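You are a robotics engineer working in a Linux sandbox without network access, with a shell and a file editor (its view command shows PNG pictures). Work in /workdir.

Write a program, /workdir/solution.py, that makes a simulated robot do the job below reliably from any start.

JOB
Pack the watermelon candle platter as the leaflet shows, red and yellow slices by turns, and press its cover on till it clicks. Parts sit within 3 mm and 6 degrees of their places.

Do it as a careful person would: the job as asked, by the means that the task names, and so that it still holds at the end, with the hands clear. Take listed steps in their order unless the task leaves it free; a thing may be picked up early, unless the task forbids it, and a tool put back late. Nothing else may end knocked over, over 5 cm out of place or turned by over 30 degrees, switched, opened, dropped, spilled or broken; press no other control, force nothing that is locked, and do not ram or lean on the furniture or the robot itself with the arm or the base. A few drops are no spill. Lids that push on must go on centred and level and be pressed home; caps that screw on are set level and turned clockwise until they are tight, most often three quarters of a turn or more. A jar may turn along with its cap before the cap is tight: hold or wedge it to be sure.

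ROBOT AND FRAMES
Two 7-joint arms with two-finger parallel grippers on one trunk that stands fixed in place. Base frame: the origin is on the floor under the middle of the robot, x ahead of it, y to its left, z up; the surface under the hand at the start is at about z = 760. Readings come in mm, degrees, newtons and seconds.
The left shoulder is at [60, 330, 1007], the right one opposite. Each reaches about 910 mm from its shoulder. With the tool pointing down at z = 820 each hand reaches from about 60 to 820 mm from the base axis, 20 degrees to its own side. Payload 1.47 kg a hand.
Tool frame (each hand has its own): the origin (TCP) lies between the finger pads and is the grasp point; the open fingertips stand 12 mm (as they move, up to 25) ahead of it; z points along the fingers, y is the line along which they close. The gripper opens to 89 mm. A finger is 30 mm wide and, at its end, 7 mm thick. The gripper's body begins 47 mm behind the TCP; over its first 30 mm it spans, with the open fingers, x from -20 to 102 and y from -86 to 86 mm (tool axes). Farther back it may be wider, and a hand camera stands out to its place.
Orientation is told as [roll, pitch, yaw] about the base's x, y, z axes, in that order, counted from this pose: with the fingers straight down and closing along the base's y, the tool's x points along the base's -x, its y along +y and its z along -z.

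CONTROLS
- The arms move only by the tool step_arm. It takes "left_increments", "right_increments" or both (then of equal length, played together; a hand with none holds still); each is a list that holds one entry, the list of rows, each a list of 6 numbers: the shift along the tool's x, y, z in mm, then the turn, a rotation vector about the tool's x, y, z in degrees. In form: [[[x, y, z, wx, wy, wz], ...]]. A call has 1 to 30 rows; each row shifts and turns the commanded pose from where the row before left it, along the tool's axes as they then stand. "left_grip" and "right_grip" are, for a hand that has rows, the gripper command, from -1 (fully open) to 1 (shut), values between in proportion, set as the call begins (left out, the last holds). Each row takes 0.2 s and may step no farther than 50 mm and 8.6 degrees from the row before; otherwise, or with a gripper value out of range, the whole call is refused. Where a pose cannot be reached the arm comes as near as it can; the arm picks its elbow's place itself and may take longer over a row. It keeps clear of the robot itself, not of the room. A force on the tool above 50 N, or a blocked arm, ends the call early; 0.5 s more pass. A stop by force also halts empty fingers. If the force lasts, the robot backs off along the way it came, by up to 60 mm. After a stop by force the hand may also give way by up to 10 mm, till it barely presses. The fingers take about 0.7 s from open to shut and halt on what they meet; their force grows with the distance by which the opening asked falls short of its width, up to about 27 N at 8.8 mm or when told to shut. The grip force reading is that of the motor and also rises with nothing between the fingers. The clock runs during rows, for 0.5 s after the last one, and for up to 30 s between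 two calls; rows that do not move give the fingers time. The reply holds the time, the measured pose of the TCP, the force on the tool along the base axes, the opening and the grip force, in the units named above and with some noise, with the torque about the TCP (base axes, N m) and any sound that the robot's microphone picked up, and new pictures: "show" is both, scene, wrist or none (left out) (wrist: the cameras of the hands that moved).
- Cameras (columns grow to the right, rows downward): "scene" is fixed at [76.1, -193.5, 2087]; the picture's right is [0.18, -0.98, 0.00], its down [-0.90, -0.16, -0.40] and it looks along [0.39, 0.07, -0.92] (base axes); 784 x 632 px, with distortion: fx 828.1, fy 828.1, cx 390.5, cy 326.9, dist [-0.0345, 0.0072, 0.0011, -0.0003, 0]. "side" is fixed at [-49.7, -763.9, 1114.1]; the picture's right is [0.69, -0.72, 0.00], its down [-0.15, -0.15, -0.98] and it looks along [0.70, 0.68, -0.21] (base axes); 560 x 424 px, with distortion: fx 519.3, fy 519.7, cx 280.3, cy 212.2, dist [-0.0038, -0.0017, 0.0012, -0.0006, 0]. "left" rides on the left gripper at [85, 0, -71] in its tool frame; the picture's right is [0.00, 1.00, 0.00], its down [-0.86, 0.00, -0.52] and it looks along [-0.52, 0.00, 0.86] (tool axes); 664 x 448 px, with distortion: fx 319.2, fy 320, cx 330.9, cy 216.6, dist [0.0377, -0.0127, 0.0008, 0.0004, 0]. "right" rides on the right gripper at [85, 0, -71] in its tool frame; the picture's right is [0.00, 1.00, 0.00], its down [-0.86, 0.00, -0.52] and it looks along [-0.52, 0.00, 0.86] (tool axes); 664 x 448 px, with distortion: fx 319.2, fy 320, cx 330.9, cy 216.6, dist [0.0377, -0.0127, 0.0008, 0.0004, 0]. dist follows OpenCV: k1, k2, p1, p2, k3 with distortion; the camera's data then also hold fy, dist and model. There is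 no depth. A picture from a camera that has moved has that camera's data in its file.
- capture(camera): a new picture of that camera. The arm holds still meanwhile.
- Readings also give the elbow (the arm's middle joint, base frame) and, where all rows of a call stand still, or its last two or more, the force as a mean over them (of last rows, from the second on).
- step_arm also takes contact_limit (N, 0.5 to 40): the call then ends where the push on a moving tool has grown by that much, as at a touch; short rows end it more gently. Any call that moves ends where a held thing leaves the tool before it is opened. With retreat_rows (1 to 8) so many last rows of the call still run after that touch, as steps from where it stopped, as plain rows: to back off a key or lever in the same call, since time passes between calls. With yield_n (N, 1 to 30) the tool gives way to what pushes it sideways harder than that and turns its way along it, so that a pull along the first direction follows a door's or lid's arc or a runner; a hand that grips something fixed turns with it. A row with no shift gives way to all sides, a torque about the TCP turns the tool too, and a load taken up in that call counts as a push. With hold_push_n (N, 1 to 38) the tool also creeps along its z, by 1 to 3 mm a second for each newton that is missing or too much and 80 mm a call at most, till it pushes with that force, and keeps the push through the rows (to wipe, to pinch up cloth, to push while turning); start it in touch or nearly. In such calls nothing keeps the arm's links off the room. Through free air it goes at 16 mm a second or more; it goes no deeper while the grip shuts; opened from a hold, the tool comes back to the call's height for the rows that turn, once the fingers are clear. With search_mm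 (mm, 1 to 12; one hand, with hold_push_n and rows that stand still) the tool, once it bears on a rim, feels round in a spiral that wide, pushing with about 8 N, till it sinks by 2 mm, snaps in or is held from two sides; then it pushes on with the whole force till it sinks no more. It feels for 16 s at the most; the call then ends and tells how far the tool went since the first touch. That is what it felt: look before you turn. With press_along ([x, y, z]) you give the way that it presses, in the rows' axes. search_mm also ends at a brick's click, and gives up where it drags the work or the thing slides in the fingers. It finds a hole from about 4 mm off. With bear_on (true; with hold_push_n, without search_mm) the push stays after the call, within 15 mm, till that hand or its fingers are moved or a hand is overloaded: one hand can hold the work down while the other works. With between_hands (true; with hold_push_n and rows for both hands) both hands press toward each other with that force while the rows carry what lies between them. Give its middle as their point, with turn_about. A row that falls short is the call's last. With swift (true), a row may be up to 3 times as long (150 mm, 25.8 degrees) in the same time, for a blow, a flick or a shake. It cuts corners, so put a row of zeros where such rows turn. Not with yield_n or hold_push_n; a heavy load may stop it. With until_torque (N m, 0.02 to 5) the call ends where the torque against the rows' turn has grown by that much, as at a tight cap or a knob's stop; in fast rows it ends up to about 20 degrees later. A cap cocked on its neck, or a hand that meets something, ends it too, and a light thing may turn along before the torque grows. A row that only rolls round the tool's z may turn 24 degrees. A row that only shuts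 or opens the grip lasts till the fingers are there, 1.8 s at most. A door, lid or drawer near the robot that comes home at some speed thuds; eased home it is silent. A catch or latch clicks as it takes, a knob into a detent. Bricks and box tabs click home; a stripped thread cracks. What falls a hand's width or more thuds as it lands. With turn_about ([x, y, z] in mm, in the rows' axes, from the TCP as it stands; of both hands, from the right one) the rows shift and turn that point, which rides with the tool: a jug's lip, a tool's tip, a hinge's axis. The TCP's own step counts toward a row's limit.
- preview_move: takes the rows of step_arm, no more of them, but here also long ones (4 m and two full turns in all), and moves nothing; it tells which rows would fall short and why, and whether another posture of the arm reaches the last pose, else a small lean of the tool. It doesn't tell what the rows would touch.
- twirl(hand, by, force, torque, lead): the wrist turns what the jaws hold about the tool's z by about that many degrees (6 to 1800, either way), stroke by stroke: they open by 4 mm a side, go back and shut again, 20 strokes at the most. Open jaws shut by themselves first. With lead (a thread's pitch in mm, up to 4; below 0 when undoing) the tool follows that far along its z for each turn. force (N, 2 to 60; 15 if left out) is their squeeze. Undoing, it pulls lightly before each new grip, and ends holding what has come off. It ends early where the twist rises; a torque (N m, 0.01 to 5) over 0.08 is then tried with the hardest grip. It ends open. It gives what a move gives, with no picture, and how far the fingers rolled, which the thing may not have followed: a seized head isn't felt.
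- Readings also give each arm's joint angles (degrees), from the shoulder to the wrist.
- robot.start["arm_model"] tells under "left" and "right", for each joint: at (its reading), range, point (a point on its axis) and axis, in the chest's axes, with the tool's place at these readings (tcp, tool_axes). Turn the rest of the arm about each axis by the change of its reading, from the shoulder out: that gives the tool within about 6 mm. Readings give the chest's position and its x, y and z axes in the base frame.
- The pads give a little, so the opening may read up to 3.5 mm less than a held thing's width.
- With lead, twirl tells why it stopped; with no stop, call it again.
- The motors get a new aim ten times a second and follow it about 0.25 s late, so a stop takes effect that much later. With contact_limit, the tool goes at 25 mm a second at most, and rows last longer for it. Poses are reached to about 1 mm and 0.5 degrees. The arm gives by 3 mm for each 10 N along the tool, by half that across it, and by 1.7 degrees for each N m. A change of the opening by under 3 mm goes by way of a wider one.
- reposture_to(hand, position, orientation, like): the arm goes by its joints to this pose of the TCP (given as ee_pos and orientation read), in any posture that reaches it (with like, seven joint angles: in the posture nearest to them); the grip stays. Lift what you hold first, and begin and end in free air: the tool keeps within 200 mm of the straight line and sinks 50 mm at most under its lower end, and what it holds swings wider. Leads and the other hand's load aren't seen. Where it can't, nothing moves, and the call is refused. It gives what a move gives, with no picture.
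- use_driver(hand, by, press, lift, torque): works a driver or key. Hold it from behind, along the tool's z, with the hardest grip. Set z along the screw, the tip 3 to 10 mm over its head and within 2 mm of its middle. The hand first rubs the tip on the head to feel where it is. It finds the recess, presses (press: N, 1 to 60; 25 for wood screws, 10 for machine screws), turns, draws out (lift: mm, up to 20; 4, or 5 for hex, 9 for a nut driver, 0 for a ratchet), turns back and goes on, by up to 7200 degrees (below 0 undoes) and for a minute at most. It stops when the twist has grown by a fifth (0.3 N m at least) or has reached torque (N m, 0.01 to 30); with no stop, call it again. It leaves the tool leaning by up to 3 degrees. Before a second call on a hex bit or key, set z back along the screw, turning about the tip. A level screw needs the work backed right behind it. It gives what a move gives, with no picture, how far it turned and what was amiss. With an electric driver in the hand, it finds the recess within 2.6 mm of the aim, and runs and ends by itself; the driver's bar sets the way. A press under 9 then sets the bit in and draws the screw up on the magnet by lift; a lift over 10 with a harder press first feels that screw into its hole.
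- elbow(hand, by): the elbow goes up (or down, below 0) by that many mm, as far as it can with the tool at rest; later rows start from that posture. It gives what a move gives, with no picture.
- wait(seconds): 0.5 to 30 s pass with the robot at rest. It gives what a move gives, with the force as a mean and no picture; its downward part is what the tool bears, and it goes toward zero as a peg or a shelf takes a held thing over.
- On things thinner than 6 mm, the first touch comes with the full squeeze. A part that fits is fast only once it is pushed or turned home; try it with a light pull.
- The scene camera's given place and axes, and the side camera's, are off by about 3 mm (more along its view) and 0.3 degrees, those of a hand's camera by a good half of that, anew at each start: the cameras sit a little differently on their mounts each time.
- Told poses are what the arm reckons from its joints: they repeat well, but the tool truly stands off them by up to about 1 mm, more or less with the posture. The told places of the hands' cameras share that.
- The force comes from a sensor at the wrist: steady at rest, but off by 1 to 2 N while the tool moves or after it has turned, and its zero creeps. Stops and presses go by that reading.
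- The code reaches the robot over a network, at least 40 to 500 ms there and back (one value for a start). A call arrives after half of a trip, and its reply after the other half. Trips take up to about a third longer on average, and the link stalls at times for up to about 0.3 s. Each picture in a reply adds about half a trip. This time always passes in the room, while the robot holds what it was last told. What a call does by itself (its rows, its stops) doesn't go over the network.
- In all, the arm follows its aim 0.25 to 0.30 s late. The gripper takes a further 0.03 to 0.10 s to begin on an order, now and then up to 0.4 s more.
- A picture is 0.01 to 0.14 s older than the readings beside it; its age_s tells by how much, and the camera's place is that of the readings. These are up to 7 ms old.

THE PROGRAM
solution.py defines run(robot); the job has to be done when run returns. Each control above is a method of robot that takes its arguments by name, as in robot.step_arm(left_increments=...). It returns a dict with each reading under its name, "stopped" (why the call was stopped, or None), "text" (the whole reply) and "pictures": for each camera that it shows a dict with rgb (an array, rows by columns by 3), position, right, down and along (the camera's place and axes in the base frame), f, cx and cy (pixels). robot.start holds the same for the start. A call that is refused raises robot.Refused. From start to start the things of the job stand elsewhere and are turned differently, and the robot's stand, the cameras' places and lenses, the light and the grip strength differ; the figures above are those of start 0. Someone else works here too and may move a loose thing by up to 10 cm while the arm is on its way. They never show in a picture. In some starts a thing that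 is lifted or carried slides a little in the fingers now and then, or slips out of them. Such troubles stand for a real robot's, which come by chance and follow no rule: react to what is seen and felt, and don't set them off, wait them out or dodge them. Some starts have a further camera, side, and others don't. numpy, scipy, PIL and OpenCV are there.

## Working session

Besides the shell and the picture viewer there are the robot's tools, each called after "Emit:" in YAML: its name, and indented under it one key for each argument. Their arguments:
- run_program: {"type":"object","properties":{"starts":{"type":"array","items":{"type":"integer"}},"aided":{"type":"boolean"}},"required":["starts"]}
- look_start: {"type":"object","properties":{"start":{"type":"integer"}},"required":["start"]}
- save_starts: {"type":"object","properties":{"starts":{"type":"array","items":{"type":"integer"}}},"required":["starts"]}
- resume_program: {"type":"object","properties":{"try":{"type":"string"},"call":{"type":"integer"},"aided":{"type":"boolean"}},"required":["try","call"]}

Start 0 reads:
time: 0.0
left_ee_pos: [442.8, 133.6, 1015.2]
left_orientation: [0.0, 0.0, -0.1]
left_force: [0.0, 0.0, 0.0]
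left_moment: [0.0, 0.0, 0.0]
left_width: 88.9
left_finger_force: 0.1
left_joint angles: [51.8, -9.9, -22.9, 118.8, -4.1, 70.4, -149.5]
left_elbow: [74.1, 345.1, 1303.9]
right_ee_pos: [425.1, -182.4, 1031.2]
right_orientation: [0.0, 0.0, 0.0]
right_force: [0.0, 0.0, 0.0]
right_moment: [0.0, 0.0, 0.0]
right_width: 88.9
right_finger_force: 0.1
right_joint angles: [81.6, -27.4, -49.2, 122.4, -20.9, 77.3, -139.3]
right_elbow: [84.0, -439.0, 1282.9]
chest position: [-0.1, -0.0, 1007.1]
chest axes: [[1.0, -0.0002, 0.0], [0.0002, 1.0, 0.0], [0.0, 0.0, 1.0]]
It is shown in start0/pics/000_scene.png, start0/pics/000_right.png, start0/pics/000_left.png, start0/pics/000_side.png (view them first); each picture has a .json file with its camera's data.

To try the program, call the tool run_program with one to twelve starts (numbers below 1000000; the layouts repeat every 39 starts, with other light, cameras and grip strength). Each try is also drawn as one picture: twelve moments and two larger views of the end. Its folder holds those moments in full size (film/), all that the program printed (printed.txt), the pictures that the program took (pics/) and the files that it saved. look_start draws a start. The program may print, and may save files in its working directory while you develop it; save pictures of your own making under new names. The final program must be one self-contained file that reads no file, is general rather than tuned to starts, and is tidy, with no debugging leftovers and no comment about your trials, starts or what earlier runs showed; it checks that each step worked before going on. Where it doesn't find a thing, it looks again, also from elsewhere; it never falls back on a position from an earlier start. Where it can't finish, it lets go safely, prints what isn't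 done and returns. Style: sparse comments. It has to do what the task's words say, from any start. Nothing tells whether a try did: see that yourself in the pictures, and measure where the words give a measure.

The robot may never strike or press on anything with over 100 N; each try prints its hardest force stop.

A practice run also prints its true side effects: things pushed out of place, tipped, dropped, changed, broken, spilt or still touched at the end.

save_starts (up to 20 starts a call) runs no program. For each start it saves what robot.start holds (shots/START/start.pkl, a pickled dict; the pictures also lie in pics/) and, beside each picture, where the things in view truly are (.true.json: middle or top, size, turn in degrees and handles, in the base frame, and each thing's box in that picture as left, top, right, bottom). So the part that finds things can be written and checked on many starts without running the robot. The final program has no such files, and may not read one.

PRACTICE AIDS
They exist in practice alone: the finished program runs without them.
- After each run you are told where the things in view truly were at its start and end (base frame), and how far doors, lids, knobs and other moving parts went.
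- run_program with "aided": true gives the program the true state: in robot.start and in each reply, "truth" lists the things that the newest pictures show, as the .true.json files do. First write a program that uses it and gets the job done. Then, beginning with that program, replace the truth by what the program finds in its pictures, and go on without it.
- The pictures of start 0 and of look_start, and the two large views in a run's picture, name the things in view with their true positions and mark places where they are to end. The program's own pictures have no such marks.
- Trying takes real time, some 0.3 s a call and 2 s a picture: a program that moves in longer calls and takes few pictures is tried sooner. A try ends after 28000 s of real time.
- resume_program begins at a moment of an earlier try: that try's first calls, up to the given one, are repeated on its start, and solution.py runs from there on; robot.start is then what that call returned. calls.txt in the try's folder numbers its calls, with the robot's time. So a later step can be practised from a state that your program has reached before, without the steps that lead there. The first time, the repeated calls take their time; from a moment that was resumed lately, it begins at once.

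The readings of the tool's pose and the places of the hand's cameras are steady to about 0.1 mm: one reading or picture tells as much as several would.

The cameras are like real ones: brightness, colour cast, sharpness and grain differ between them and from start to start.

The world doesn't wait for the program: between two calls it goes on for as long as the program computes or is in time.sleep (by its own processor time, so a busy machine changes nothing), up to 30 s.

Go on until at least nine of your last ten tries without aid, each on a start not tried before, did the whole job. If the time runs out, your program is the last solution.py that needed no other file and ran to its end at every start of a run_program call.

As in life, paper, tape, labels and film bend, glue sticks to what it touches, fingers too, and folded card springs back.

```bash
cd /workdir; ls -laR . | head -50; cat start0/pics/*.json; nproc; free -g; python3 -c "import cv2, scipy, numpy; print(cv2.__version__, scipy.__version__, numpy.__version__)"
```

```text
.:
total 16
drwxr-xr-x  4 agent agent 4096 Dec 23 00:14 .
drwxr-xr-x 22 root  root  4096 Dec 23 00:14 ..
drwxr-xr-x  2 agent agent 4096 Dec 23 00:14 pics
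drwxr-xr-x  3 agent agent 4096 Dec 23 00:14 start0

./pics:
total 8
drwxr-xr-x 2 agent agent 4096 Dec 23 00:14 .
drwxr-xr-x 4 agent agent 4096 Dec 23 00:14 ..

./start0:
total 12
drwxr-xr-x 3 agent agent 4096 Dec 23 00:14 .
drwxr-xr-x 4 agent agent 4096 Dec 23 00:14 ..
drwxr-xr-x 2 agent agent 4096 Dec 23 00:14 pics

./start0/pics:
total 1816
drwxr-xr-x 2 agent agent   4096 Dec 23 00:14 .
drwxr-xr-x 3 agent agent   4096 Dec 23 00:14 ..
-rw-r--r-- 1 agent agent    273 Jan  1  1970 000_left.json
-rw-r--r-- 1 agent agent 456729 Jan  1  1970 000_left.png
-rw-r--r-- 1 agent agent    271 Jan  1  1970 000_right.json
-rw-r--r-- 1 agent agent 383546 Jan  1  1970 000_right.png
-rw-r--r-- 1 agent agent    275 Jan  1  1970 000_scene.json
-rw-r--r-- 1 agent agent 658225 Jan  1  1970 000_scene.png
-rw-r--r-- 1 agent agent    277 Jan  1  1970 000_side.json
-rw-r--r-- 1 agent agent 330798 Jan  1  1970 000_side.png
{"position": [357.2, 134.0, 1085.9], "right": [0.0011, 1.0, -0.0005], "down": [0.8557, -0.0006, 0.5174], "along": [0.5174, -0.0011, -0.8557], "f": 319.2, "cx": 330.9, "cy": 216.6, "fy": 320.0, "dist": [0.0377, -0.0127, 0.0008, 0.0004, 0], "model": "radial", "age_s": 0.048}{"position": [339.4, -182.8, 1102.7], "right": [0.0002, 1.0, -0.0003], "down": [0.8558, -0.0, 0.5173], "along": [0.5173, -0.0003, -0.8558], "f": 319.2, "cx": 330.9, "cy": 216.6, "fy": 320.0, "dist": [0.0377, -0.0127, 0.0008, 0.0004, 0], "model": "radial", "age_s": 0.044}{"position": [76.1, -193.5, 2087.0], "right": [0.1789, -0.9839, 0.0], "down": [-0.9037, -0.1643, -0.3953], "along": [0.3889, 0.0707, -0.9185], "f": 828.1, "cx": 390.5, "cy": 326.9, "fy": 828.1, "dist": [-0.0345, 0.0072, 0.0011, -0.0003, 0], "model": "radial", "age_s": 0.082}{"position": [-49.7, -763.9, 1114.1], "right": [0.6935, -0.7205, 0.0],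 "down": [-0.1549, -0.1491, -0.9766], "along": [0.7036, 0.6773, -0.2149], "f": 519.3, "cx": 280.3, "cy": 212.2, "fy": 519.7, "dist": [-0.0038, -0.0017, 0.0012, -0.0006, 0], "model": "radial", "age_s": 0.088}2
               total        used        free      shared  buff/cache   available
Mem:               3           0           3           0           0           3
Swap:              0           0           0
4.12.0 1.16.1 2.3.5
```

View /workdir/start0/pics/000_scene.png

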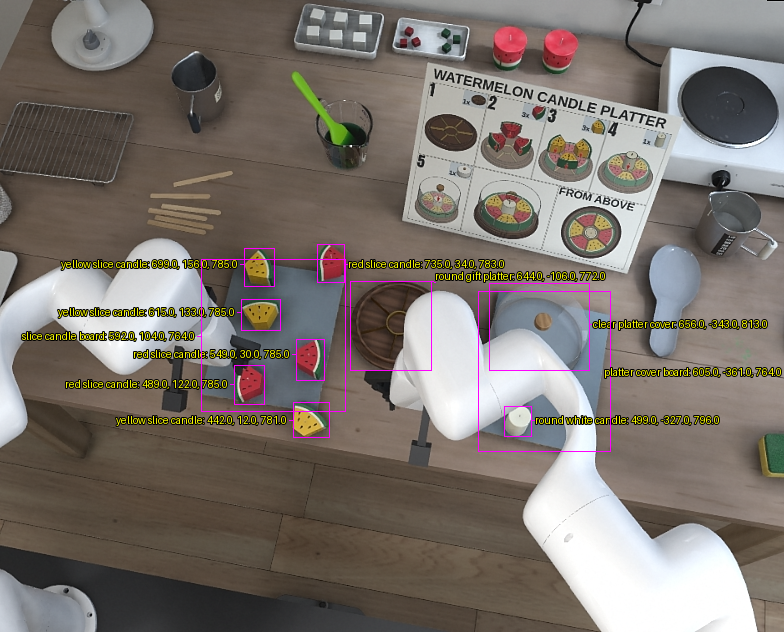

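View /workdir/start0/pics/000_right.png

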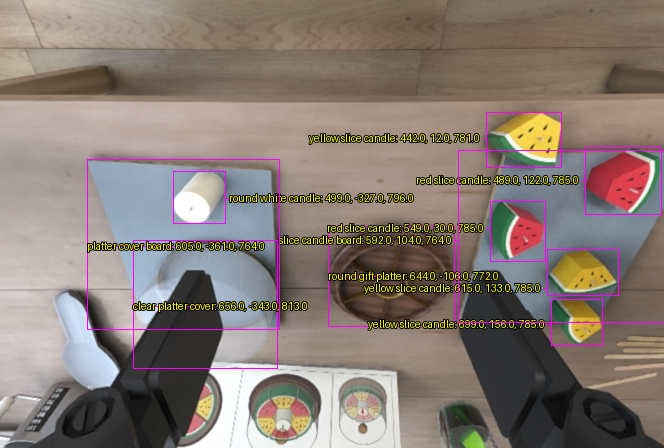

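View /workdir/start0/pics/000_left.png

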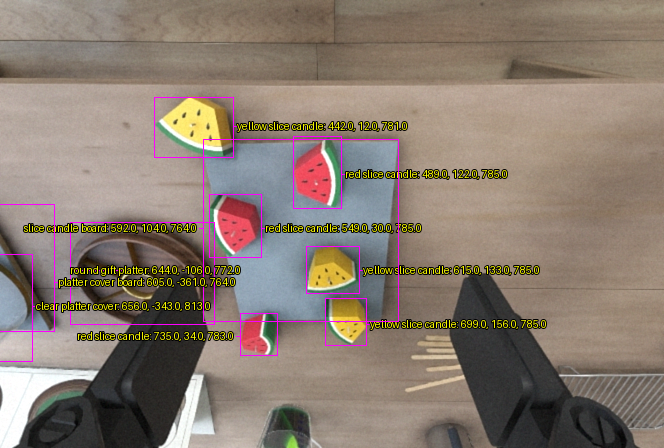

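View /workdir/start0/pics/000_side.png

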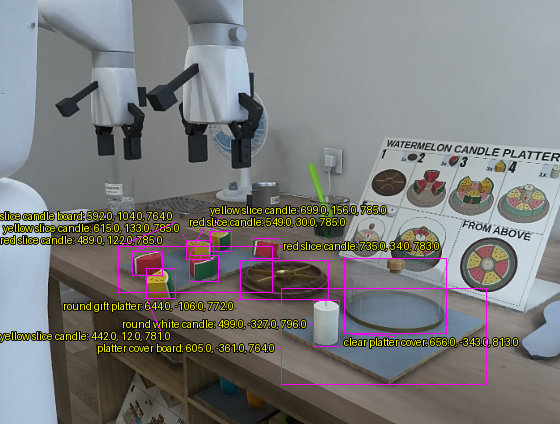

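Emit:
save_starts:
  starts: [0,1,2,3,4,5,6,7,8,9,10,11,12,13,14,15,16,17,18,19]

```text
shots/0: start.pkl, pics/000_scene.true.json, pics/000_right.true.json, pics/000_left.true.json, pics/000_side.true.json
shots/1: start.pkl, pics/000_scene.true.json, pics/000_right.true.json, pics/000_left.true.json, pics/000_side.true.json
shots/2: start.pkl, pics/000_scene.true.json, pics/000_right.true.json, pics/000_left.true.json, pics/000_side.true.json
shots/3: start.pkl, pics/000_scene.true.json, pics/000_right.true.json, pics/000_left.true.json, pics/000_side.true.json
shots/4: start.pkl, pics/000_scene.true.json, pics/000_right.true.json, pics/000_left.true.json, pics/000_side.true.json
shots/5: start.pkl, pics/000_scene.true.json, pics/000_right.true.json, pics/000_left.true.json, pics/000_side.true.json
shots/6: start.pkl, pics/000_scene.true.json, pics/000_right.true.json, pics/000_left.true.json, pics/000_side.true.json
shots/7: start.pkl, pics/000_scene.true.json, pics/000_right.true.json, pics/000_left.true.json, pics/000_side.true.json
shots/8: start.pkl, pics/000_scene.true.json, pics/000_right.true.json, pics/000_left.true.json, pics/000_side.true.json
shots/9: start.pkl, pics/000_scene.true.json, pics/000_right.true.json, pics/000_left.true.json, pics/000_side.true.json
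shots/10: start.pkl, pics/000_scene.true.json, pics/000_right.true.json, pics/000_left.true.json, pics/000_side.true.json
shots/11: start.pkl, pics/000_scene.true.json, pics/000_right.true.json, pics/000_left.true.json, pics/000_side.true.json
shots/12: start.pkl, pics/000_scene.true.json, pics/000_right.true.json, pics/000_left.true.json, pics/000_side.true.json
shots/13: start.pkl, pics/000_scene.true.json, pics/000_right.true.json, pics/000_left.true.json, pics/000_side.true.json
shots/14: start.pkl, pics/000_scene.true.json, pics/000_right.true.json, pics/000_left.true.json, pics/000_side.true.json
shots/15: start.pkl, pics/000_scene.true.json, pics/000_right.true.json, pics/000_left.true.json, pics/000_side.true.json
shots/16: start.pkl, pics/000_scene.true.json, pics/000_right.true.json, pics/000_left.true.json, pics/000_side.true.json
shots/17: start.pkl, pics/000_scene.true.json, pics/000_right.true.json, pics/000_left.true.json, pics/000_side.true.json
shots/18: start.pkl, pics/000_scene.true.json, pics/000_right.true.json, pics/000_left.true.json, pics/000_side.true.json
shots/19: start.pkl, pics/000_scene.true.json, pics/000_right.true.json, pics/000_left.true.json, pics/000_side.true.json
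```

```bash
cd /workdir; ls -R shots | head -40; cat shots/0/pics/*scene*.true.json; python3 -c "
import pickle
d=pickle.load(open('shots/0/start.pkl','rb'))
for k,v in d.items():
    if k!='pictures': print(k,':',v)
for k,v in d['pictures'].items(): print(k,{a:(b if a!='rgb' else b.shape) for a,b in v.items()})
"
```

```text
shots:
0
1
10
11
12
13
14
15
16
17
18
19
2
3
4
5
6
7
8
9

shots/0:
pics
start.pkl

shots/0/pics:
000_left.json
000_left.png
000_left.true.json
000_right.json
000_right.png
000_right.true.json
000_scene.json
000_scene.png
000_scene.true.json
000_side.json
000_side.png
000_side.true.json

{"time_s": 0.0, "things": [{"name": "round gift platter", "centre": [644.0, -106.0, 772.0], "size": [170.0, 170.0, 24.0], "yaw": -95.0, "tilt": 0, "foot_top_z": [760.0, 784.0], "box": [350, 281, 431, 370]}, {"name": "round white candle", "centre": [499.0, -327.0, 796.0], "size": [36.0, 36.0, 54.0], "yaw": 131.0, "tilt": 0, "foot_top_z": [769.0, 823.0], "box": [504, 406, 531, 436]}, {"name": "red slice candle", "centre": [489.0, 122.0, 785.0], "size": [44.0, 64.0, 32.0], "yaw": 95.0, "tilt": 0, "foot_top_z": [769.0, 801.0], "box": [234, 365, 264, 404]}, {"name": "yellow slice candle", "centre": [442.0, 12.0, 781.0], "size": [44.0, 64.0, 32.0], "yaw": -26.0, "tilt": 12, "foot_top_z": [758.0, 804.0], "box": [293, 402, 329, 437]}, {"name": "red slice candle", "centre": [735.0, 34.0, 783.0], "size": [44.0, 64.0, 32.0], "yaw": 89.0, "tilt": 13, "foot_top_z": [760.0, 806.0], "box": [317, 244, 344, 282]}, {"name": "yellow slice candle", "centre": [615.0, 133.0, 785.0], "size": [44.0, 64.0, 32.0], "yaw": 15.0, "tilt": 0, "foot_top_z": [769.0, 801.0], "box": [241, 299, 280, 330]}, {"name": "red slice candle", "centre": [549.0, 30.0, 785.0], "size": [44.0, 64.0, 32.0], "yaw":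 -80.0, "tilt": 0, "foot_top_z": [769.0, 801.0], "box": [296, 339, 324, 380]}, {"name": "yellow slice candle", "centre": [699.0, 156.0, 785.0], "size": [44.0, 64.0, 32.0], "yaw": -59.0, "tilt": 0, "foot_top_z": [769.0, 801.0], "box": [244, 248, 274, 286]}, {"name": "clear platter cover", "centre": [656.0, -343.0, 813.0], "size": [159.0, 159.0, 89.0], "yaw": -117.0, "tilt": 0, "foot_top_z": [769.0, 858.0], "box": [489, 283, 589, 370]}, {"name": "slice candle board", "centre": [592.0, 104.0, 764.0], "size": [200.0, 260.0, 9.0], "yaw": -89.0, "tilt": 0, "foot_top_z": [760.0, 769.0], "box": [201, 259, 345, 411]}, {"name": "platter cover board", "centre": [605.0, -361.0, 764.0], "size": [200.0, 260.0, 9.0], "yaw": -93.0, "tilt": 0, "foot_top_z": [760.0, 769.0], "box": [478, 291, 610, 451]}]}stopped : None
text : time: 0.0
left_ee_pos: [442.8, 133.6, 1015.2]
left_orientation: [0.0, 0.0, -0.1]
left_force: [0.0, 0.0, 0.0]
left_moment: [0.0, 0.0, 0.0]
left_width: 88.9
left_finger_force: 0.1
left_joint angles: [51.8, -9.9, -22.9, 118.8, -4.1, 70.4, -149.5]
left_elbow: [74.1, 345.1, 1303.9]
right_ee_pos: [425.1, -182.4, 1031.2]
right_orientation: [0.0, 0.0, 0.0]
right_force: [0.0, 0.0, 0.0]
right_moment: [0.0, 0.0, 0.0]
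right_width: 88.9
right_finger_force: 0.1
right_joint angles: [81.6, -27.4, -49.2, 122.4, -20.9, 77.3, -139.3]
right_elbow: [84.0, -439.0, 1282.9]
chest position: [-0.1, -0.0, 1007.1]
chest axes: [[1.0, -0.0002, 0.0], [0.0002, 1.0, 0.0], [0.0, 0.0, 1.0]]
time : 0.0
left_ee_pos : [442.8, 133.6, 1015.2]
left_orientation : [0.0, 0.0, -0.1]
left_force : [0.0, 0.0, 0.0]
left_moment : [0.0, 0.0, 0.0]
left_width : 88.9
left_finger_force : 0.1
left_joint angles : [51.8, -9.9, -22.9, 118.8, -4.1, 70.4, -149.5]
left_elbow : [74.1, 345.1, 1303.9]
right_ee_pos : [425.1, -182.4, 1031.2]
right_orientation : [0.0, 0.0, 0.0]
right_force : [0.0, 0.0, 0.0]
right_moment : [0.0, 0.0, 0.0]
right_width : 88.9
right_finger_force : 0.1
right_joint angles : [81.6, -27.4, -49.2, 122.4, -20.9, 77.3, -139.3]
right_elbow : [84.0, -439.0, 1282.9]
chest position : [-0.1, -0.0, 1007.1]
chest axes : [[1.0, -0.0002, 0.0], [0.0002, 1.0, 0.0], [0.0, 0.0, 1.0]]
arm_model : {'left': {'at': [51.79, -9.93, -22.93, 118.79, -4.06, 70.42, -149.53], 'range': [[-175.0, 175.0], [-116.0, 118.0], [-175.0, 175.0], [-3.0, 181.0], [-175.0, 175.0], [-95.0, 178.0], [-175.0, 175.0]], 'point': [[60.0, 330.0, 0.0], [60.0, 330.0, 0.0], [28.7, 369.7, 288.6], [74.3, 344.9, 296.9], [377.3, 172.5, 255.0], [377.3, 172.5, 255.0], [442.7, 133.9, 158.0]], 'axis': [[0.0, 0.0, -1.0], [0.7858, 0.6185, 0.0], [0.1067, -0.1356, -0.985], [0.4864, 0.8712, -0.0672], [-0.8114, 0.4789, 0.3351], [0.5081, 0.8613, -0.0005], [0.0002, 0.0004, 1.0]], 'slides': [False, False, False, False, False, False, False], 'tcp': [442.7, 133.8, 8.2], 'tool_axes': [[-1.0, 0.0012, 0.0002], [0.0012, 1.0, -0.0004], [-0.0002, -0.0004, -1.0]]}, 'right': {'at': [81.59, -27.42, -49.15, 122.36, -20.91, 77.26, -139.34], 'range': [[-175.0, 175.0], [-116.0, 118.0], [-175.0, 175.0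], [-3.0, 181.0], [-175.0, 175.0], [-95.0, 178.0], [-175.0, 175.0]], 'point': [[60.0, -330.0, 0.0], [60.0, -330.0, 0.0], [40.3, -463.5, 260.1], [84.0, -439.1, 275.9], [367.6, -232.0, 270.9], [367.6, -232.0, 270.9], [425.2, -182.5, 173.9]], 'axis': [[0.0, 0.0, 1.0], [-0.9893, 0.1462, 0.0], [-0.0673, -0.4555, 0.8877], [-0.5489, 0.7599, 0.3483], [0.7399, 0.6355, -0.2206], [-0.6516, 0.7586, 0.0002], [-0.0003, 0.0, -1.0]], 'slides': [False, False, False, False, False, False, False], 'tcp': [425.2, -182.5, 24.1], 'tool_axes': [[-1.0, 0.0001, 0.0003], [0.0001, 1.0, 0.0], [-0.0003, 0.0, -1.0]]}}
scene {'position': array([  76.1, -193.5, 2087. ]), 'right': array([ 0.1789, -0.9839,  0.    ]), 'down': array([-0.9037, -0.1643, -0.3953]), 'along': array([ 0.3889,  0.0707, -0.9185]), 'f': 828.1, 'cx': 390.5, 'cy': 326.9, 'fy': 828.1, 'dist': array([-0.0345,  0.0072,  0.0011, -0.0003,  0.    ]), 'model': 'radial', 'age_s': 0.082, 'rgb': (632, 784, 3)}
right {'position': array([ 339.4, -182.8, 1102.7]), 'right': array([ 2.e-04,  1.e+00, -3.e-04]), 'down': array([ 0.8558, -0.    ,  0.5173]), 'along': array([ 5.173e-01, -3.000e-04, -8.558e-01]), 'f': 319.2, 'cx': 330.9, 'cy': 216.6, 'fy': 320.0, 'dist': array([ 0.0377, -0.0127,  0.0008,  0.0004,  0.    ]), 'model': 'radial', 'age_s': 0.044, 'rgb': (448, 664, 3)}
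left {'position': array([ 357.2,  134. , 1085.9]), 'right': array([ 1.1e-03,  1.0e+00, -5.0e-04]), 'down': array([ 8.557e-01, -6.000e-04,  5.174e-01]), 'along': array([ 0.5174, -0.0011, -0.8557]), 'f': 319.2, 'cx': 330.9, 'cy': 216.6, 'fy': 320.0, 'dist': array([ 0.0377, -0.0127,  0.0008,  0.0004,  0.    ]), 'model': 'radial', 'age_s': 0.048, 'rgb': (448, 664, 3)}
side {'position': array([ -49.7, -763.9, 1114.1]), 'right': array([ 0.6935, -0.7205,  0.    ]), 'down': array([-0.1549, -0.1491, -0.9766]), 'along': array([ 0.7036,  0.6773, -0.2149]), 'f': 519.3, 'cx': 280.3, 'cy': 212.2, 'fy': 519.7, 'dist': array([-0.0038, -0.0017,  0.0012, -0.0006,  0.    ]), 'model': 'radial', 'age_s': 0.088, 'rgb': (424, 560, 3)}
```

Emit:
save_starts:
  starts: [20,21,22,23,24,25,26,27,28,29,30,31,32,33,34,35,36,37,38,39]

```text
shots/20: start.pkl, pics/000_scene.true.json, pics/000_right.true.json, pics/000_left.true.json, pics/000_side.true.json
shots/21: start.pkl, pics/000_scene.true.json, pics/000_right.true.json, pics/000_left.true.json, pics/000_side.true.json
shots/22: start.pkl, pics/000_scene.true.json, pics/000_right.true.json, pics/000_left.true.json, pics/000_side.true.json
shots/23: start.pkl, pics/000_scene.true.json, pics/000_right.true.json, pics/000_left.true.json, pics/000_side.true.json
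shots/24: start.pkl, pics/000_scene.true.json, pics/000_right.true.json, pics/000_left.true.json, pics/000_side.true.json
shots/25: start.pkl, pics/000_scene.true.json, pics/000_right.true.json, pics/000_left.true.json, pics/000_side.true.json
shots/26: start.pkl, pics/000_scene.true.json, pics/000_right.true.json, pics/000_left.true.json, pics/000_side.true.json
shots/27: start.pkl, pics/000_scene.true.json, pics/000_right.true.json, pics/000_left.true.json, pics/000_side.true.json
shots/28: start.pkl, pics/000_scene.true.json, pics/000_right.true.json, pics/000_left.true.json, pics/000_side.true.json
shots/29: start.pkl, pics/000_scene.true.json, pics/000_right.true.json, pics/000_left.true.json, pics/000_side.true.json
shots/30: start.pkl, pics/000_scene.true.json, pics/000_right.true.json, pics/000_left.true.json, pics/000_side.true.json
shots/31: start.pkl, pics/000_scene.true.json, pics/000_right.true.json, pics/000_left.true.json, pics/000_side.true.json
shots/32: start.pkl, pics/000_scene.true.json, pics/000_right.true.json, pics/000_left.true.json, pics/000_side.true.json
shots/33: start.pkl, pics/000_scene.true.json, pics/000_right.true.json, pics/000_left.true.json, pics/000_side.true.json
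shots/34: start.pkl, pics/000_scene.true.json, pics/000_right.true.json, pics/000_left.true.json, pics/000_side.true.json
shots/35: start.pkl, pics/000_scene.true.json, pics/000_right.true.json, pics/000_left.true.json, pics/000_side.true.json
shots/36: start.pkl, pics/000_scene.true.json, pics/000_right.true.json, pics/000_left.true.json, pics/000_side.true.json
shots/37: start.pkl, pics/000_scene.true.json, pics/000_right.true.json, pics/000_left.true.json, pics/000_side.true.json
shots/38: start.pkl, pics/000_scene.true.json, pics/000_right.true.json, pics/000_left.true.json, pics/000_side.true.json
shots/39: start.pkl, pics/000_scene.true.json, pics/000_right.true.json, pics/000_left.true.json, pics/000_side.true.json
```

```bash
cd /workdir; mkdir -p v; cat > lib0.py <<'E'
import pickle, json, glob, numpy as np, cv2
def load(s):
    d=pickle.load(open(f'/workdir/shots/{s}/start.pkl','rb'))
    th=[]
    for f in glob.glob(f'/workdir/shots/{s}/pics/*.true.json'):
        for t in json.load(open(f))['things']:
            if not any(u['name']==t['name'] and u['centre']==t['centre'] for u in th): th.append(t)
    return d,th
def sheet(ims,cols,name):
    h=max(i.shape[0] for i in ims); w=max(i.shape[1] for i in ims)
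    rows=(len(ims)+cols-1)//cols
    S=np.zeros((rows*h,cols*w,3),np.uint8)
    for k,i in enumerate(ims):
        S[k//cols*h:k//cols*h+i.shape[0],k%cols*w:k%cols*w+i.shape[1]]=i
    cv2.imwrite(name,S[...,::-1])
E
python3 -c "
from lib0 import *
for s in range(40):
    d,th=load(s)
    print(s,list(d['pictures']),d['left_ee_pos'],d['right_ee_pos'],d['chest position'], d['pictures']['scene']['position'], d['pictures']['left']['f'],d['pictures']['left']['rgb'].shape)
    print('    ','; '.join(t['name'][:1]+t['name'].split()[1][:2]+' %d,%d,%d y%d'%(*t['centre'],t['yaw'])+(' T%d'%t['tilt'] if t['tilt'] else '') for t in sorted(th,key=lambda t:t['name'])))
    print('    ',set((t['name'][:1]+t['name'].split()[1][:2],tuple(int(x) for x in t['size'])) for t in th if 'board' not in t['name'] and 'yel' not in t['name']))
d,th=load(0)
im=d['pictures']['scene']['rgb'][50:290,390:700]
cv2.imwrite('v/a.png',cv2.resize(im,None,fx=4,fy=4,interpolation=cv2.INTER_CUBIC)[...,::-1])
"
```

```text
0 ['scene', 'right', 'left', 'side'] [442.8, 133.6, 1015.2] [425.1, -182.4, 1031.2] [-0.1, -0.0, 1007.1] [  76.1 -193.5 2087. ] 319.2 (448, 664, 3)
     cpl 656,-343,813 y-117; pco 605,-361,764 y-93; rsl 489,122,785 y95; rsl 735,34,783 y89 T13; rsl 549,30,785 y-80; rgi 644,-106,772 y-95; rwh 499,-327,796 y131; sca 592,104,764 y-89; ysl 442,12,781 y-26 T12; ysl 615,133,785 y15; ysl 699,156,785 y-59
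     {('cpl', (159, 159, 89)), ('rsl', (44, 64, 32)), ('rwh', (36, 36, 54)), ('rgi', (170, 170, 24))}
1 ['scene', 'right', 'left', 'side'] [377.1, 103.1, 1080.0] [340.7, -192.4, 1111.3] [-0.1, 0.1, 1006.9] [ 259.  -314.8 1829.2] 319.2 (448, 664, 3)
     cpl 510,-314,813 y110; pco 445,-340,764 y-90; rsl 294,183,781 y-72 T15; rsl 579,98,784 y39 T18; rsl 445,123,785 y-78; rgi 462,-99,772 y99; rwh 284,-304,787 y127; sca 445,170,764 y-90; ysl 364,45,780 y-166 T13; ysl 445,217,785 y96; ysl 535,262,785 y-60
     {('cpl', (159, 159, 89)), ('rsl', (44, 64, 32)), ('rwh', (36, 36, 54)), ('rgi', (170, 170, 24))}
2 ['scene', 'right', 'left', 'side'] [402.5, 228.0, 1042.1] [445.2, -126.5, 1031.7] [-0.1, -0.1, 1007.1] [ 264.4 -140.6 1828.5] 319.2 (448, 664, 3)
     cpl 553,-266,813 y130; cst 670,435,761 y-92; cst 683,424,761 y-92; pco 495,-290,764 y-90; ple 852,-189,893 y-90; rsl 375,260,785 y-56; rsl 583,114,785 y-37 T16; rsl 474,157,785 y51; rgi 538,-35,772 y-86; rwh 324,-205,787 y-34; sca 487,231,764 y-97; ysl 391,-47,776 y-34; ysl 493,278,785 y89; ysl 584,259,785 y-113
     {('ple', (420, 193, 265)), ('rwh', (36, 36, 54)), ('rsl', (44, 64, 32)), ('rgi', (170, 170, 24)), ('cpl', (159, 159, 89)), ('cst', (113, 10, 2))}
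3 ['scene', 'right', 'left', 'side'] [400.4, 231.6, 1089.5] [383.8, -78.8, 1080.3] [0.1, -0.1, 1006.9] [ 359.   -96.5 1846.9] 319.2 (448, 664, 3)
     cpl 646,-221,813 y-56; pco 578,-236,764 y-89; rsl 498,368,785 y-125; rsl 672,227,785 y-98; rsl 587,227,785 y-78; rgi 658,30,772 y-61; rwh 457,-219,796 y31; sca 586,274,764 y-90; ysl 469,205,785 y0; ysl 586,321,785 y96; ysl 714,364,785 y-110
     {('cpl', (159, 159, 89)), ('rsl', (44, 64, 32)), ('rwh', (36, 36, 54)), ('rgi', (170, 170, 24))}
4 ['scene', 'right', 'left', 'side'] [437.9, 150.4, 1052.3] [373.5, -117.9, 1078.7] [-0.1, -0.1, 1006.9] [ 433.  -253.1 1851.9] 319.2 (448, 664, 3)
     cpl 658,-309,813 y-86; pco 618,-311,764 y-86; rsl 540,268,783 y2 T23; rsl 770,105,785 y11; rsl 667,152,785 y108; rgi 691,-82,772 y-85; rwh 530,-324,796 y173; sca 684,178,764 y-82; ysl 562,160,785 y-36; ysl 621,301,780 y-166 T11; ysl 756,270,785 y-156
     {('cpl', (159, 159, 89)), ('rsl', (44, 64, 32)), ('rwh', (36, 36, 54)), ('rgi', (170, 170, 24))}
5 ['scene', 'right', 'left', 'side'] [452.7, 477.4, 1033.6] [538.2, -6.6, 1023.4] [0.0, -0.0, 1007.0] [ 303.3  -15.1 1885.6] 319.2 (448, 664, 3)
     cpl 558,-185,813 y-92; cst 670,535,761 y-92; cst 682,524,761 y-91; cst 697,541,761 y-90; cst 712,519,761 y-88; pco 518,-184,764 y-92; ple 853,-97,893 y-90; rsl 350,424,781 y-85 T15; rsl 610,281,785 y129; rsl 522,349,785 y129; rgi 554,91,772 y-69; rwh 417,-124,796 y-80; sca 501,361,764 y-92; ysl 357,336,782 y-16 T16; ysl 496,459,785 y-36; ysl 603,426,785 y-97
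     {('ple', (420, 193, 265)), ('rwh', (36, 36, 54)), ('rsl', (44, 64, 32)), ('rgi', (170, 170, 24)), ('cpl', (159, 159, 89)), ('cst', (113, 10, 2))}
6 ['scene', 'right', 'left', 'side'] [362.9, 147.6, 1091.0] [343.1, -188.6, 1109.0] [-0.0, -0.0, 1007.1] [ 272.4 -194.1 1814. ] 319.2 (448, 664, 3)
     cpl 683,-372,813 y85; rsl 524,226,783 y72 T20; rsl 750,25,783 y133 T19; rsl 623,78,785 y-74; rgi 697,-131,772 y-84; rwh 540,-354,796 y-62; sca 620,125,764 y-86; ysl 466,64,778 y-63 T15; ysl 645,173,785 y-31; ysl 752,165,784 y-64 T15
     {('cpl', (159, 159, 89)), ('rsl', (44, 64, 32)), ('rwh', (36, 36, 54)), ('rgi', (170, 170, 24))}
7 ['scene', 'right', 'left', 'side'] [432.6, 165.1, 1020.0] [454.2, -211.5, 1011.8] [-0.0, -0.1, 1007.1] [ 130.8 -203.7 1808.6] 319.2 (448, 664, 3)
     cpl 535,-390,813 y-90; cst 670,335,761 y-92; cst 683,324,761 y-92; cst 697,341,761 y-90; cst 712,319,761 y-88; pco 495,-390,764 y-90; ple 835,-285,893 y-91; rsl 383,176,785 y-137; rsl 604,28,785 y-61; rsl 506,64,785 y-71; rgi 514,-133,772 y2; rwh 376,-351,796 y100; sca 500,111,764 y-83; ysl 419,18,785 y-163; ysl 473,181,785 y121; ysl 612,237,782 y-26 T21
     {('ple', (420, 193, 265)), ('rwh', (36, 36, 54)), ('rsl', (44, 64, 32)), ('rgi', (170, 170, 24)), ('cpl', (159, 159, 89)), ('cst', (113, 10, 2))}
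8 ['scene', 'right', 'left', 'side'] [328.7, 627.1, 1010.8] [368.5, -132.1, 1108.6] [0.1, -0.0, 1007.0] [ 280.3  176.6 1909.4] 319.2 (448, 664, 3)Traceback (most recent call last):
  File "<string>", line 6, in <module>
    print('    ','; '.join(t['name'][:1]+t['name'].split()[1][:2]+' %d,%d,%d y%d'%(*t['centre'],t['yaw'])+(' T%d'%t['tilt'] if t['tilt'] else '') for t in sorted(th,key=lambda t:t['name'])))
                 ~~~~~~~~~^^^^^^^^^^^^^^^^^^^^^^^^^^^^^^^^^^^^^^^^^^^^^^^^^^^^^^^^^^^^^^^^^^^^^^^^^^^^^^^^^^^^^^^^^^^^^^^^^^^^^^^^^^^^^^^^^^^^^^^^^^^^^^^^^^^^^^^^^^^^^^^^^^^^^^^^^^^^^^^^^^^
  File "<string>", line 6, in <genexpr>
    print('    ','; '.join(t['name'][:1]+t['name'].split()[1][:2]+' %d,%d,%d y%d'%(*t['centre'],t['yaw'])+(' T%d'%t['tilt'] if t['tilt'] else '') for t in sorted(th,key=lambda t:t['name'])))
                                                                                                ~^^^^^^^
KeyError: 'yaw'
```

View /workdir/v/a.png

```text
The path /workdir/v/a.png does not exist. Please provide a valid path.
```

```bash
cd /workdir; python3 -c "
from lib0 import *
K={'round gift platter':'P','round white candle':'W','red slice candle':'r','yellow slice candle':'y','clear platter cover':'C','slice candle board':'SB','platter cover board':'CB','platter leaflet':'L'}
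names=set();sizes=set()
for s in range(8,40):
    d,th=load(s)
    names|={t['name'] for t in th}
    sizes|={(t['name'],tuple(t['size'])) for t in th if t['name'] in K}
    print(s,len(d['pictures']),'; '.join(K[t['name']]+' %d,%d,%d'%(*t['centre'],)+(' T%d'%t['tilt'] if t['tilt'] else '') for t in sorted(th,key=lambda t:t['name']) if t['name'] in K and 'board' not in t['name']))
print(names,sizes)
d,th=load(0)
im=d['pictures']['scene']['rgb'][50:290,390:700]
cv2.imwrite('v/a.png',cv2.resize(im,None,fx=4,fy=4,interpolation=cv2.INTER_CUBIC)[...,::-1])
"
```

```text
8 4 C 602,-273,813; r 588,381,776; r 630,173,785; r 549,99,781 T12; P 595,-38,772; W 381,-249,787; y 479,190,785; y 545,267,785; y 648,250,785
9 4 C 578,-364,813; r 461,262,776; r 623,91,785; r 522,39,785; P 580,-143,772; W 387,-380,787; y 429,99,785; y 523,169,785; y 660,193,783 T17
10 4 C 535,-378,813; r 400,214,782 T20; r 597,51,785; r 481,53,785; P 530,-140,772; W 367,-402,796; y 321,18,779 T13; y 486,147,785; y 571,142,785
11 4 C 640,-355,813; r 488,212,783 T13; r 709,71,785; r 605,47,785; P 621,-104,772; W 520,-371,796; y 515,91,785; y 598,189,785; y 725,217,785
12 4 C 594,-177,813; L 868,-96,893; r 442,349,785; r 667,277,784 T15; r 521,253,785; P 560,63,772; W 424,-138,796; y 419,234,785; y 485,433,780 T11; y 655,404,785
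13 4 C 524,-362,813; r 368,170,785; r 591,43,785; r 463,3,781 T14; P 538,-123,772; W 410,-415,796; y 383,8,783 T13; y 487,128,785; y 606,181,785
14 4 C 652,-235,813; r 487,338,785; r 683,237,785; r 605,284,785; P 639,52,772; W 541,-200,796; y 486,262,785; y 650,420,780 T12; y 738,362,783 T18
15 4 C 546,-260,813; r 420,244,785; r 627,148,785; r 517,205,785; P 557,-34,772; W 434,-225,796; y 419,122,785; y 554,363,776; y 609,261,785
16 4 C 562,-201,813; L 810,-150,893; r 395,313,785; r 587,182,785; r 504,201,785; P 557,12,772; W 323,-231,778 T90; y 398,192,785; y 506,331,785; y 622,296,785
17 4 C 635,-248,813; r 553,337,782 T14; r 723,169,785; r 595,173,785; P 649,-31,772; W 478,-206,796; y 470,178,785; y 617,241,785; y 692,335,782 T15
18 4 C 576,-232,813; r 456,276,785; r 628,164,785; r 531,197,785; P 598,-9,772; W 450,-222,796; y 423,70,776; y 539,290,785; y 674,241,783 T18
19 4 C 553,-334,813; L 829,-247,893; r 395,171,785; r 613,108,785; r 525,174,785; P 506,-93,772; W 394,-248,796; y 436,73,785; y 515,325,776; y 598,266,785
20 4 C 596,-315,813; r 409,244,783 T13; r 640,88,785; r 551,176,785; P 564,-65,772; W 386,-264,787; y 433,92,785; y 539,322,776; y 676,279,783 T21
21 4 C 513,-262,813; r 324,314,785; r 569,190,785; r 450,231,785; P 442,-8,772; W 365,-196,796; y 324,215,785 T16; y 422,321,785; y 541,292,785
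22 4 C 561,-357,813; r 382,155,785; r 598,111,785; r 483,102,785; P 536,-99,772; W 381,-402,796; y 377,71,783 T22; y 468,186,785; y 624,217,785
23 4 C 628,-328,813; r 472,241,785; r 707,86,784 T17; r 606,126,785; P 638,-89,772; W 471,-375,796; y 506,73,785; y 588,218,785; y 712,251,785
24 4 C 641,-152,813; r 480,346,785; r 702,284,785; r 594,197,776; P 655,63,772; W 492,-171,796; y 482,148,776; y 555,350,785; y 694,405,785
25 4 C 652,-243,813; r 485,313,783 T14; r 703,157,785; r 608,139,785; P 634,-19,772; W 489,-181,796; y 481,116,785; y 577,250,785; y 714,304,783 T26
26 4 C 539,-241,813; L 808,-135,893; r 406,355,785; r 587,165,783 T20; r 498,164,783 T13; P 496,11,772; W 369,-218,796; y 375,213,785; y 498,320,785; y 614,374,785
27 4 C 622,-238,813; r 528,350,785; r 721,225,785; r 602,229,785; P 642,42,772; W 458,-199,796; y 500,232,785; y 600,323,785; y 727,341,785
28 4 C 593,-359,813; r 408,194,783 T14; r 687,53,782 T16; r 590,8,776; P 595,-135,772; W 413,-340,796; y 459,39,785; y 513,188,785; y 683,215,783 T23
29 4 C 635,-240,813; r 496,319,785; r 703,211,785; r 563,225,785; P 661,17,772; W 501,-282,796; y 437,216,776; y 606,306,785; y 695,322,785
30 4 C 658,-315,813; r 516,226,785; r 730,104,783 T15; r 627,113,785; P 702,-72,772; W 528,-380,796; y 566,-62,776; y 651,274,785; y 754,274,785
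31 4 C 549,-257,813; r 409,300,784 T18; r 657,139,785; r 533,98,781 T12; P 558,-40,772; W 431,-258,796; y 400,178,782 T14; y 545,267,785; y 649,286,785
32 4 C 628,-136,813; r 436,406,776; r 712,274,785; r 580,313,785; P 655,84,772; W 463,-188,796; y 500,202,781 T14; y 525,402,785; y 703,431,783 T13
33 4 C 610,-297,813; r 417,215,785; r 685,117,783 T13; r 565,46,780 T14; P 602,-99,772; W 391,-193,787; y 444,43,780 T12; y 562,264,785; y 647,258,785
34 4 C 548,-136,813; L 830,-87,893; r 444,467,781 T10; r 607,275,785; r 496,297,785; P 535,67,772; W 400,-105,796; y 350,293,781 T15; y 496,391,785; y 612,376,785
35 4 C 549,-293,813; r 391,223,785; r 570,148,785; r 491,174,785; P 557,-47,772; W 353,-178,787; y 360,-33,776; y 502,237,785; y 586,231,785
36 4 C 604,-287,813; r 431,257,785; r 664,174,785; r 546,104,782 T11; P 583,-42,772; W 467,-189,796; y 408,168,784 T14; y 545,267,785; y 687,273,782 T18
37 4 C 657,-313,813; r 481,238,785; r 721,71,785; r 595,97,785; P 608,-87,772; W 438,-339,778 T90; y 464,38,782 T11; y 602,191,785; y 720,215,785
38 4 C 684,-153,813; r 511,347,782 T19; r 750,271,785; r 650,267,785; P 682,64,772; W 510,-178,796; y 510,256,783 T21; y 662,440,780 T12; y 753,387,785
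39 4 C 656,-343,813; r 489,122,785; r 735,34,783 T13; r 549,30,785; P 644,-106,772; W 499,-327,796; y 442,12,781 T12; y 615,133,785; y 699,156,785
{'platter cover board', 'platter leaflet', 'yellow slice candle', 'round white candle', 'clear platter cover', 'round gift platter', 'slice candle board', 'red slice candle', 'wax pellet tub', 'kitchen scale tare button', 'kitchen scale', 'craft stick'} {('red slice candle', (44.0, 64.0, 32.0)), ('clear platter cover', (159.0, 159.0, 89.0)), ('round gift platter', (170.0, 170.0, 24.0)), ('platter leaflet', (420.0, 193.0, 265.0)), ('round white candle', (36.0, 36.0, 54.0)), ('platter cover board', (200.0, 260.0, 9.0)), ('yellow slice candle', (44.0, 64.0, 32.0)), ('slice candle board', (200.0, 260.0, 9.0))}
```

View /workdir/v/a.png

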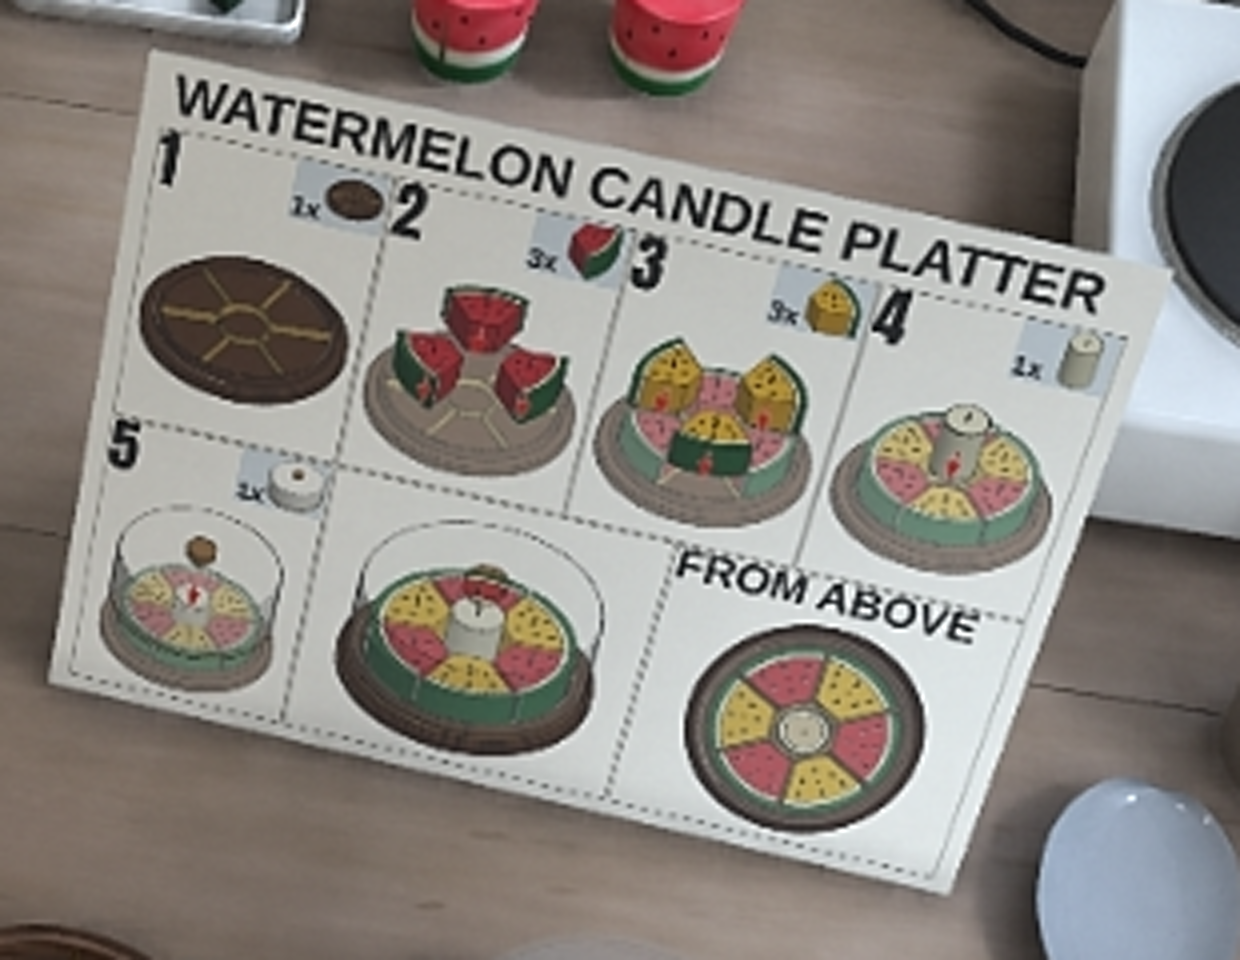

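```bash
cd /workdir; python3 -c "
from lib0 import *
sheet([cv2.resize(load(s)[0]['pictures']['scene']['rgb'],None,fx=.8,fy=.8,interpolation=cv2.INTER_AREA) for s in (1,5,8,16,21,37)],3,'v/a.png')
for s in (1,5,8,16,21,37,22):
    d,_=load(s); print({k:(v['rgb'].shape,v['f'],v['cx'],v['cy'],list(v['dist'])) for k,v in d['pictures'].items() if k in ('scene','left')})
" | sed 's/np.float64//g'
```

```text
{'scene': ((632, 784, 3), 613.8, 390.5, 326.9, [(-0.0345), (0.0072), (0.0011), (-0.0003), (0.0)]), 'left': ((448, 664, 3), 319.2, 330.9, 216.6, [(0.0377), (-0.0127), (0.0008), (0.0004), (0.0)])}
{'scene': ((632, 784, 3), 687.9, 390.5, 326.9, [(-0.0345), (0.0072), (0.0011), (-0.0003), (0.0)]), 'left': ((448, 664, 3), 319.2, 330.9, 216.6, [(0.0377), (-0.0127), (0.0008), (0.0004), (0.0)])}
{'scene': ((632, 784, 3), 740.4, 390.5, 326.9, [(-0.0345), (0.0072), (0.0011), (-0.0003), (0.0)]), 'left': ((448, 664, 3), 319.2, 330.9, 216.6, [(0.0377), (-0.0127), (0.0008), (0.0004), (0.0)])}
{'scene': ((632, 784, 3), 616.7, 390.5, 326.9, [(-0.0345), (0.0072), (0.0011), (-0.0003), (0.0)]), 'left': ((448, 664, 3), 319.2, 330.9, 216.6, [(0.0377), (-0.0127), (0.0008), (0.0004), (0.0)])}
{'scene': ((632, 784, 3), 828.1, 390.5, 326.9, [(-0.0345), (0.0072), (0.0011), (-0.0003), (0.0)]), 'left': ((448, 664, 3), 319.2, 330.9, 216.6, [(0.0377), (-0.0127), (0.0008), (0.0004), (0.0)])}
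{'scene': ((632, 784, 3), 608.5, 390.5, 326.9, [(-0.0345), (0.0072), (0.0011), (-0.0003), (0.0)]), 'left': ((448, 664, 3), 319.2, 330.9, 216.6, [(0.0377), (-0.0127), (0.0008), (0.0004), (0.0)])}
{'scene': ((632, 784, 3), 676.6, 390.5, 326.9, [(-0.0345), (0.0072), (0.0011), (-0.0003), (0.0)]), 'left': ((448, 664, 3), 319.2, 330.9, 216.6, [(0.0377), (-0.0127), (0.0008), (0.0004), (0.0)])}
```

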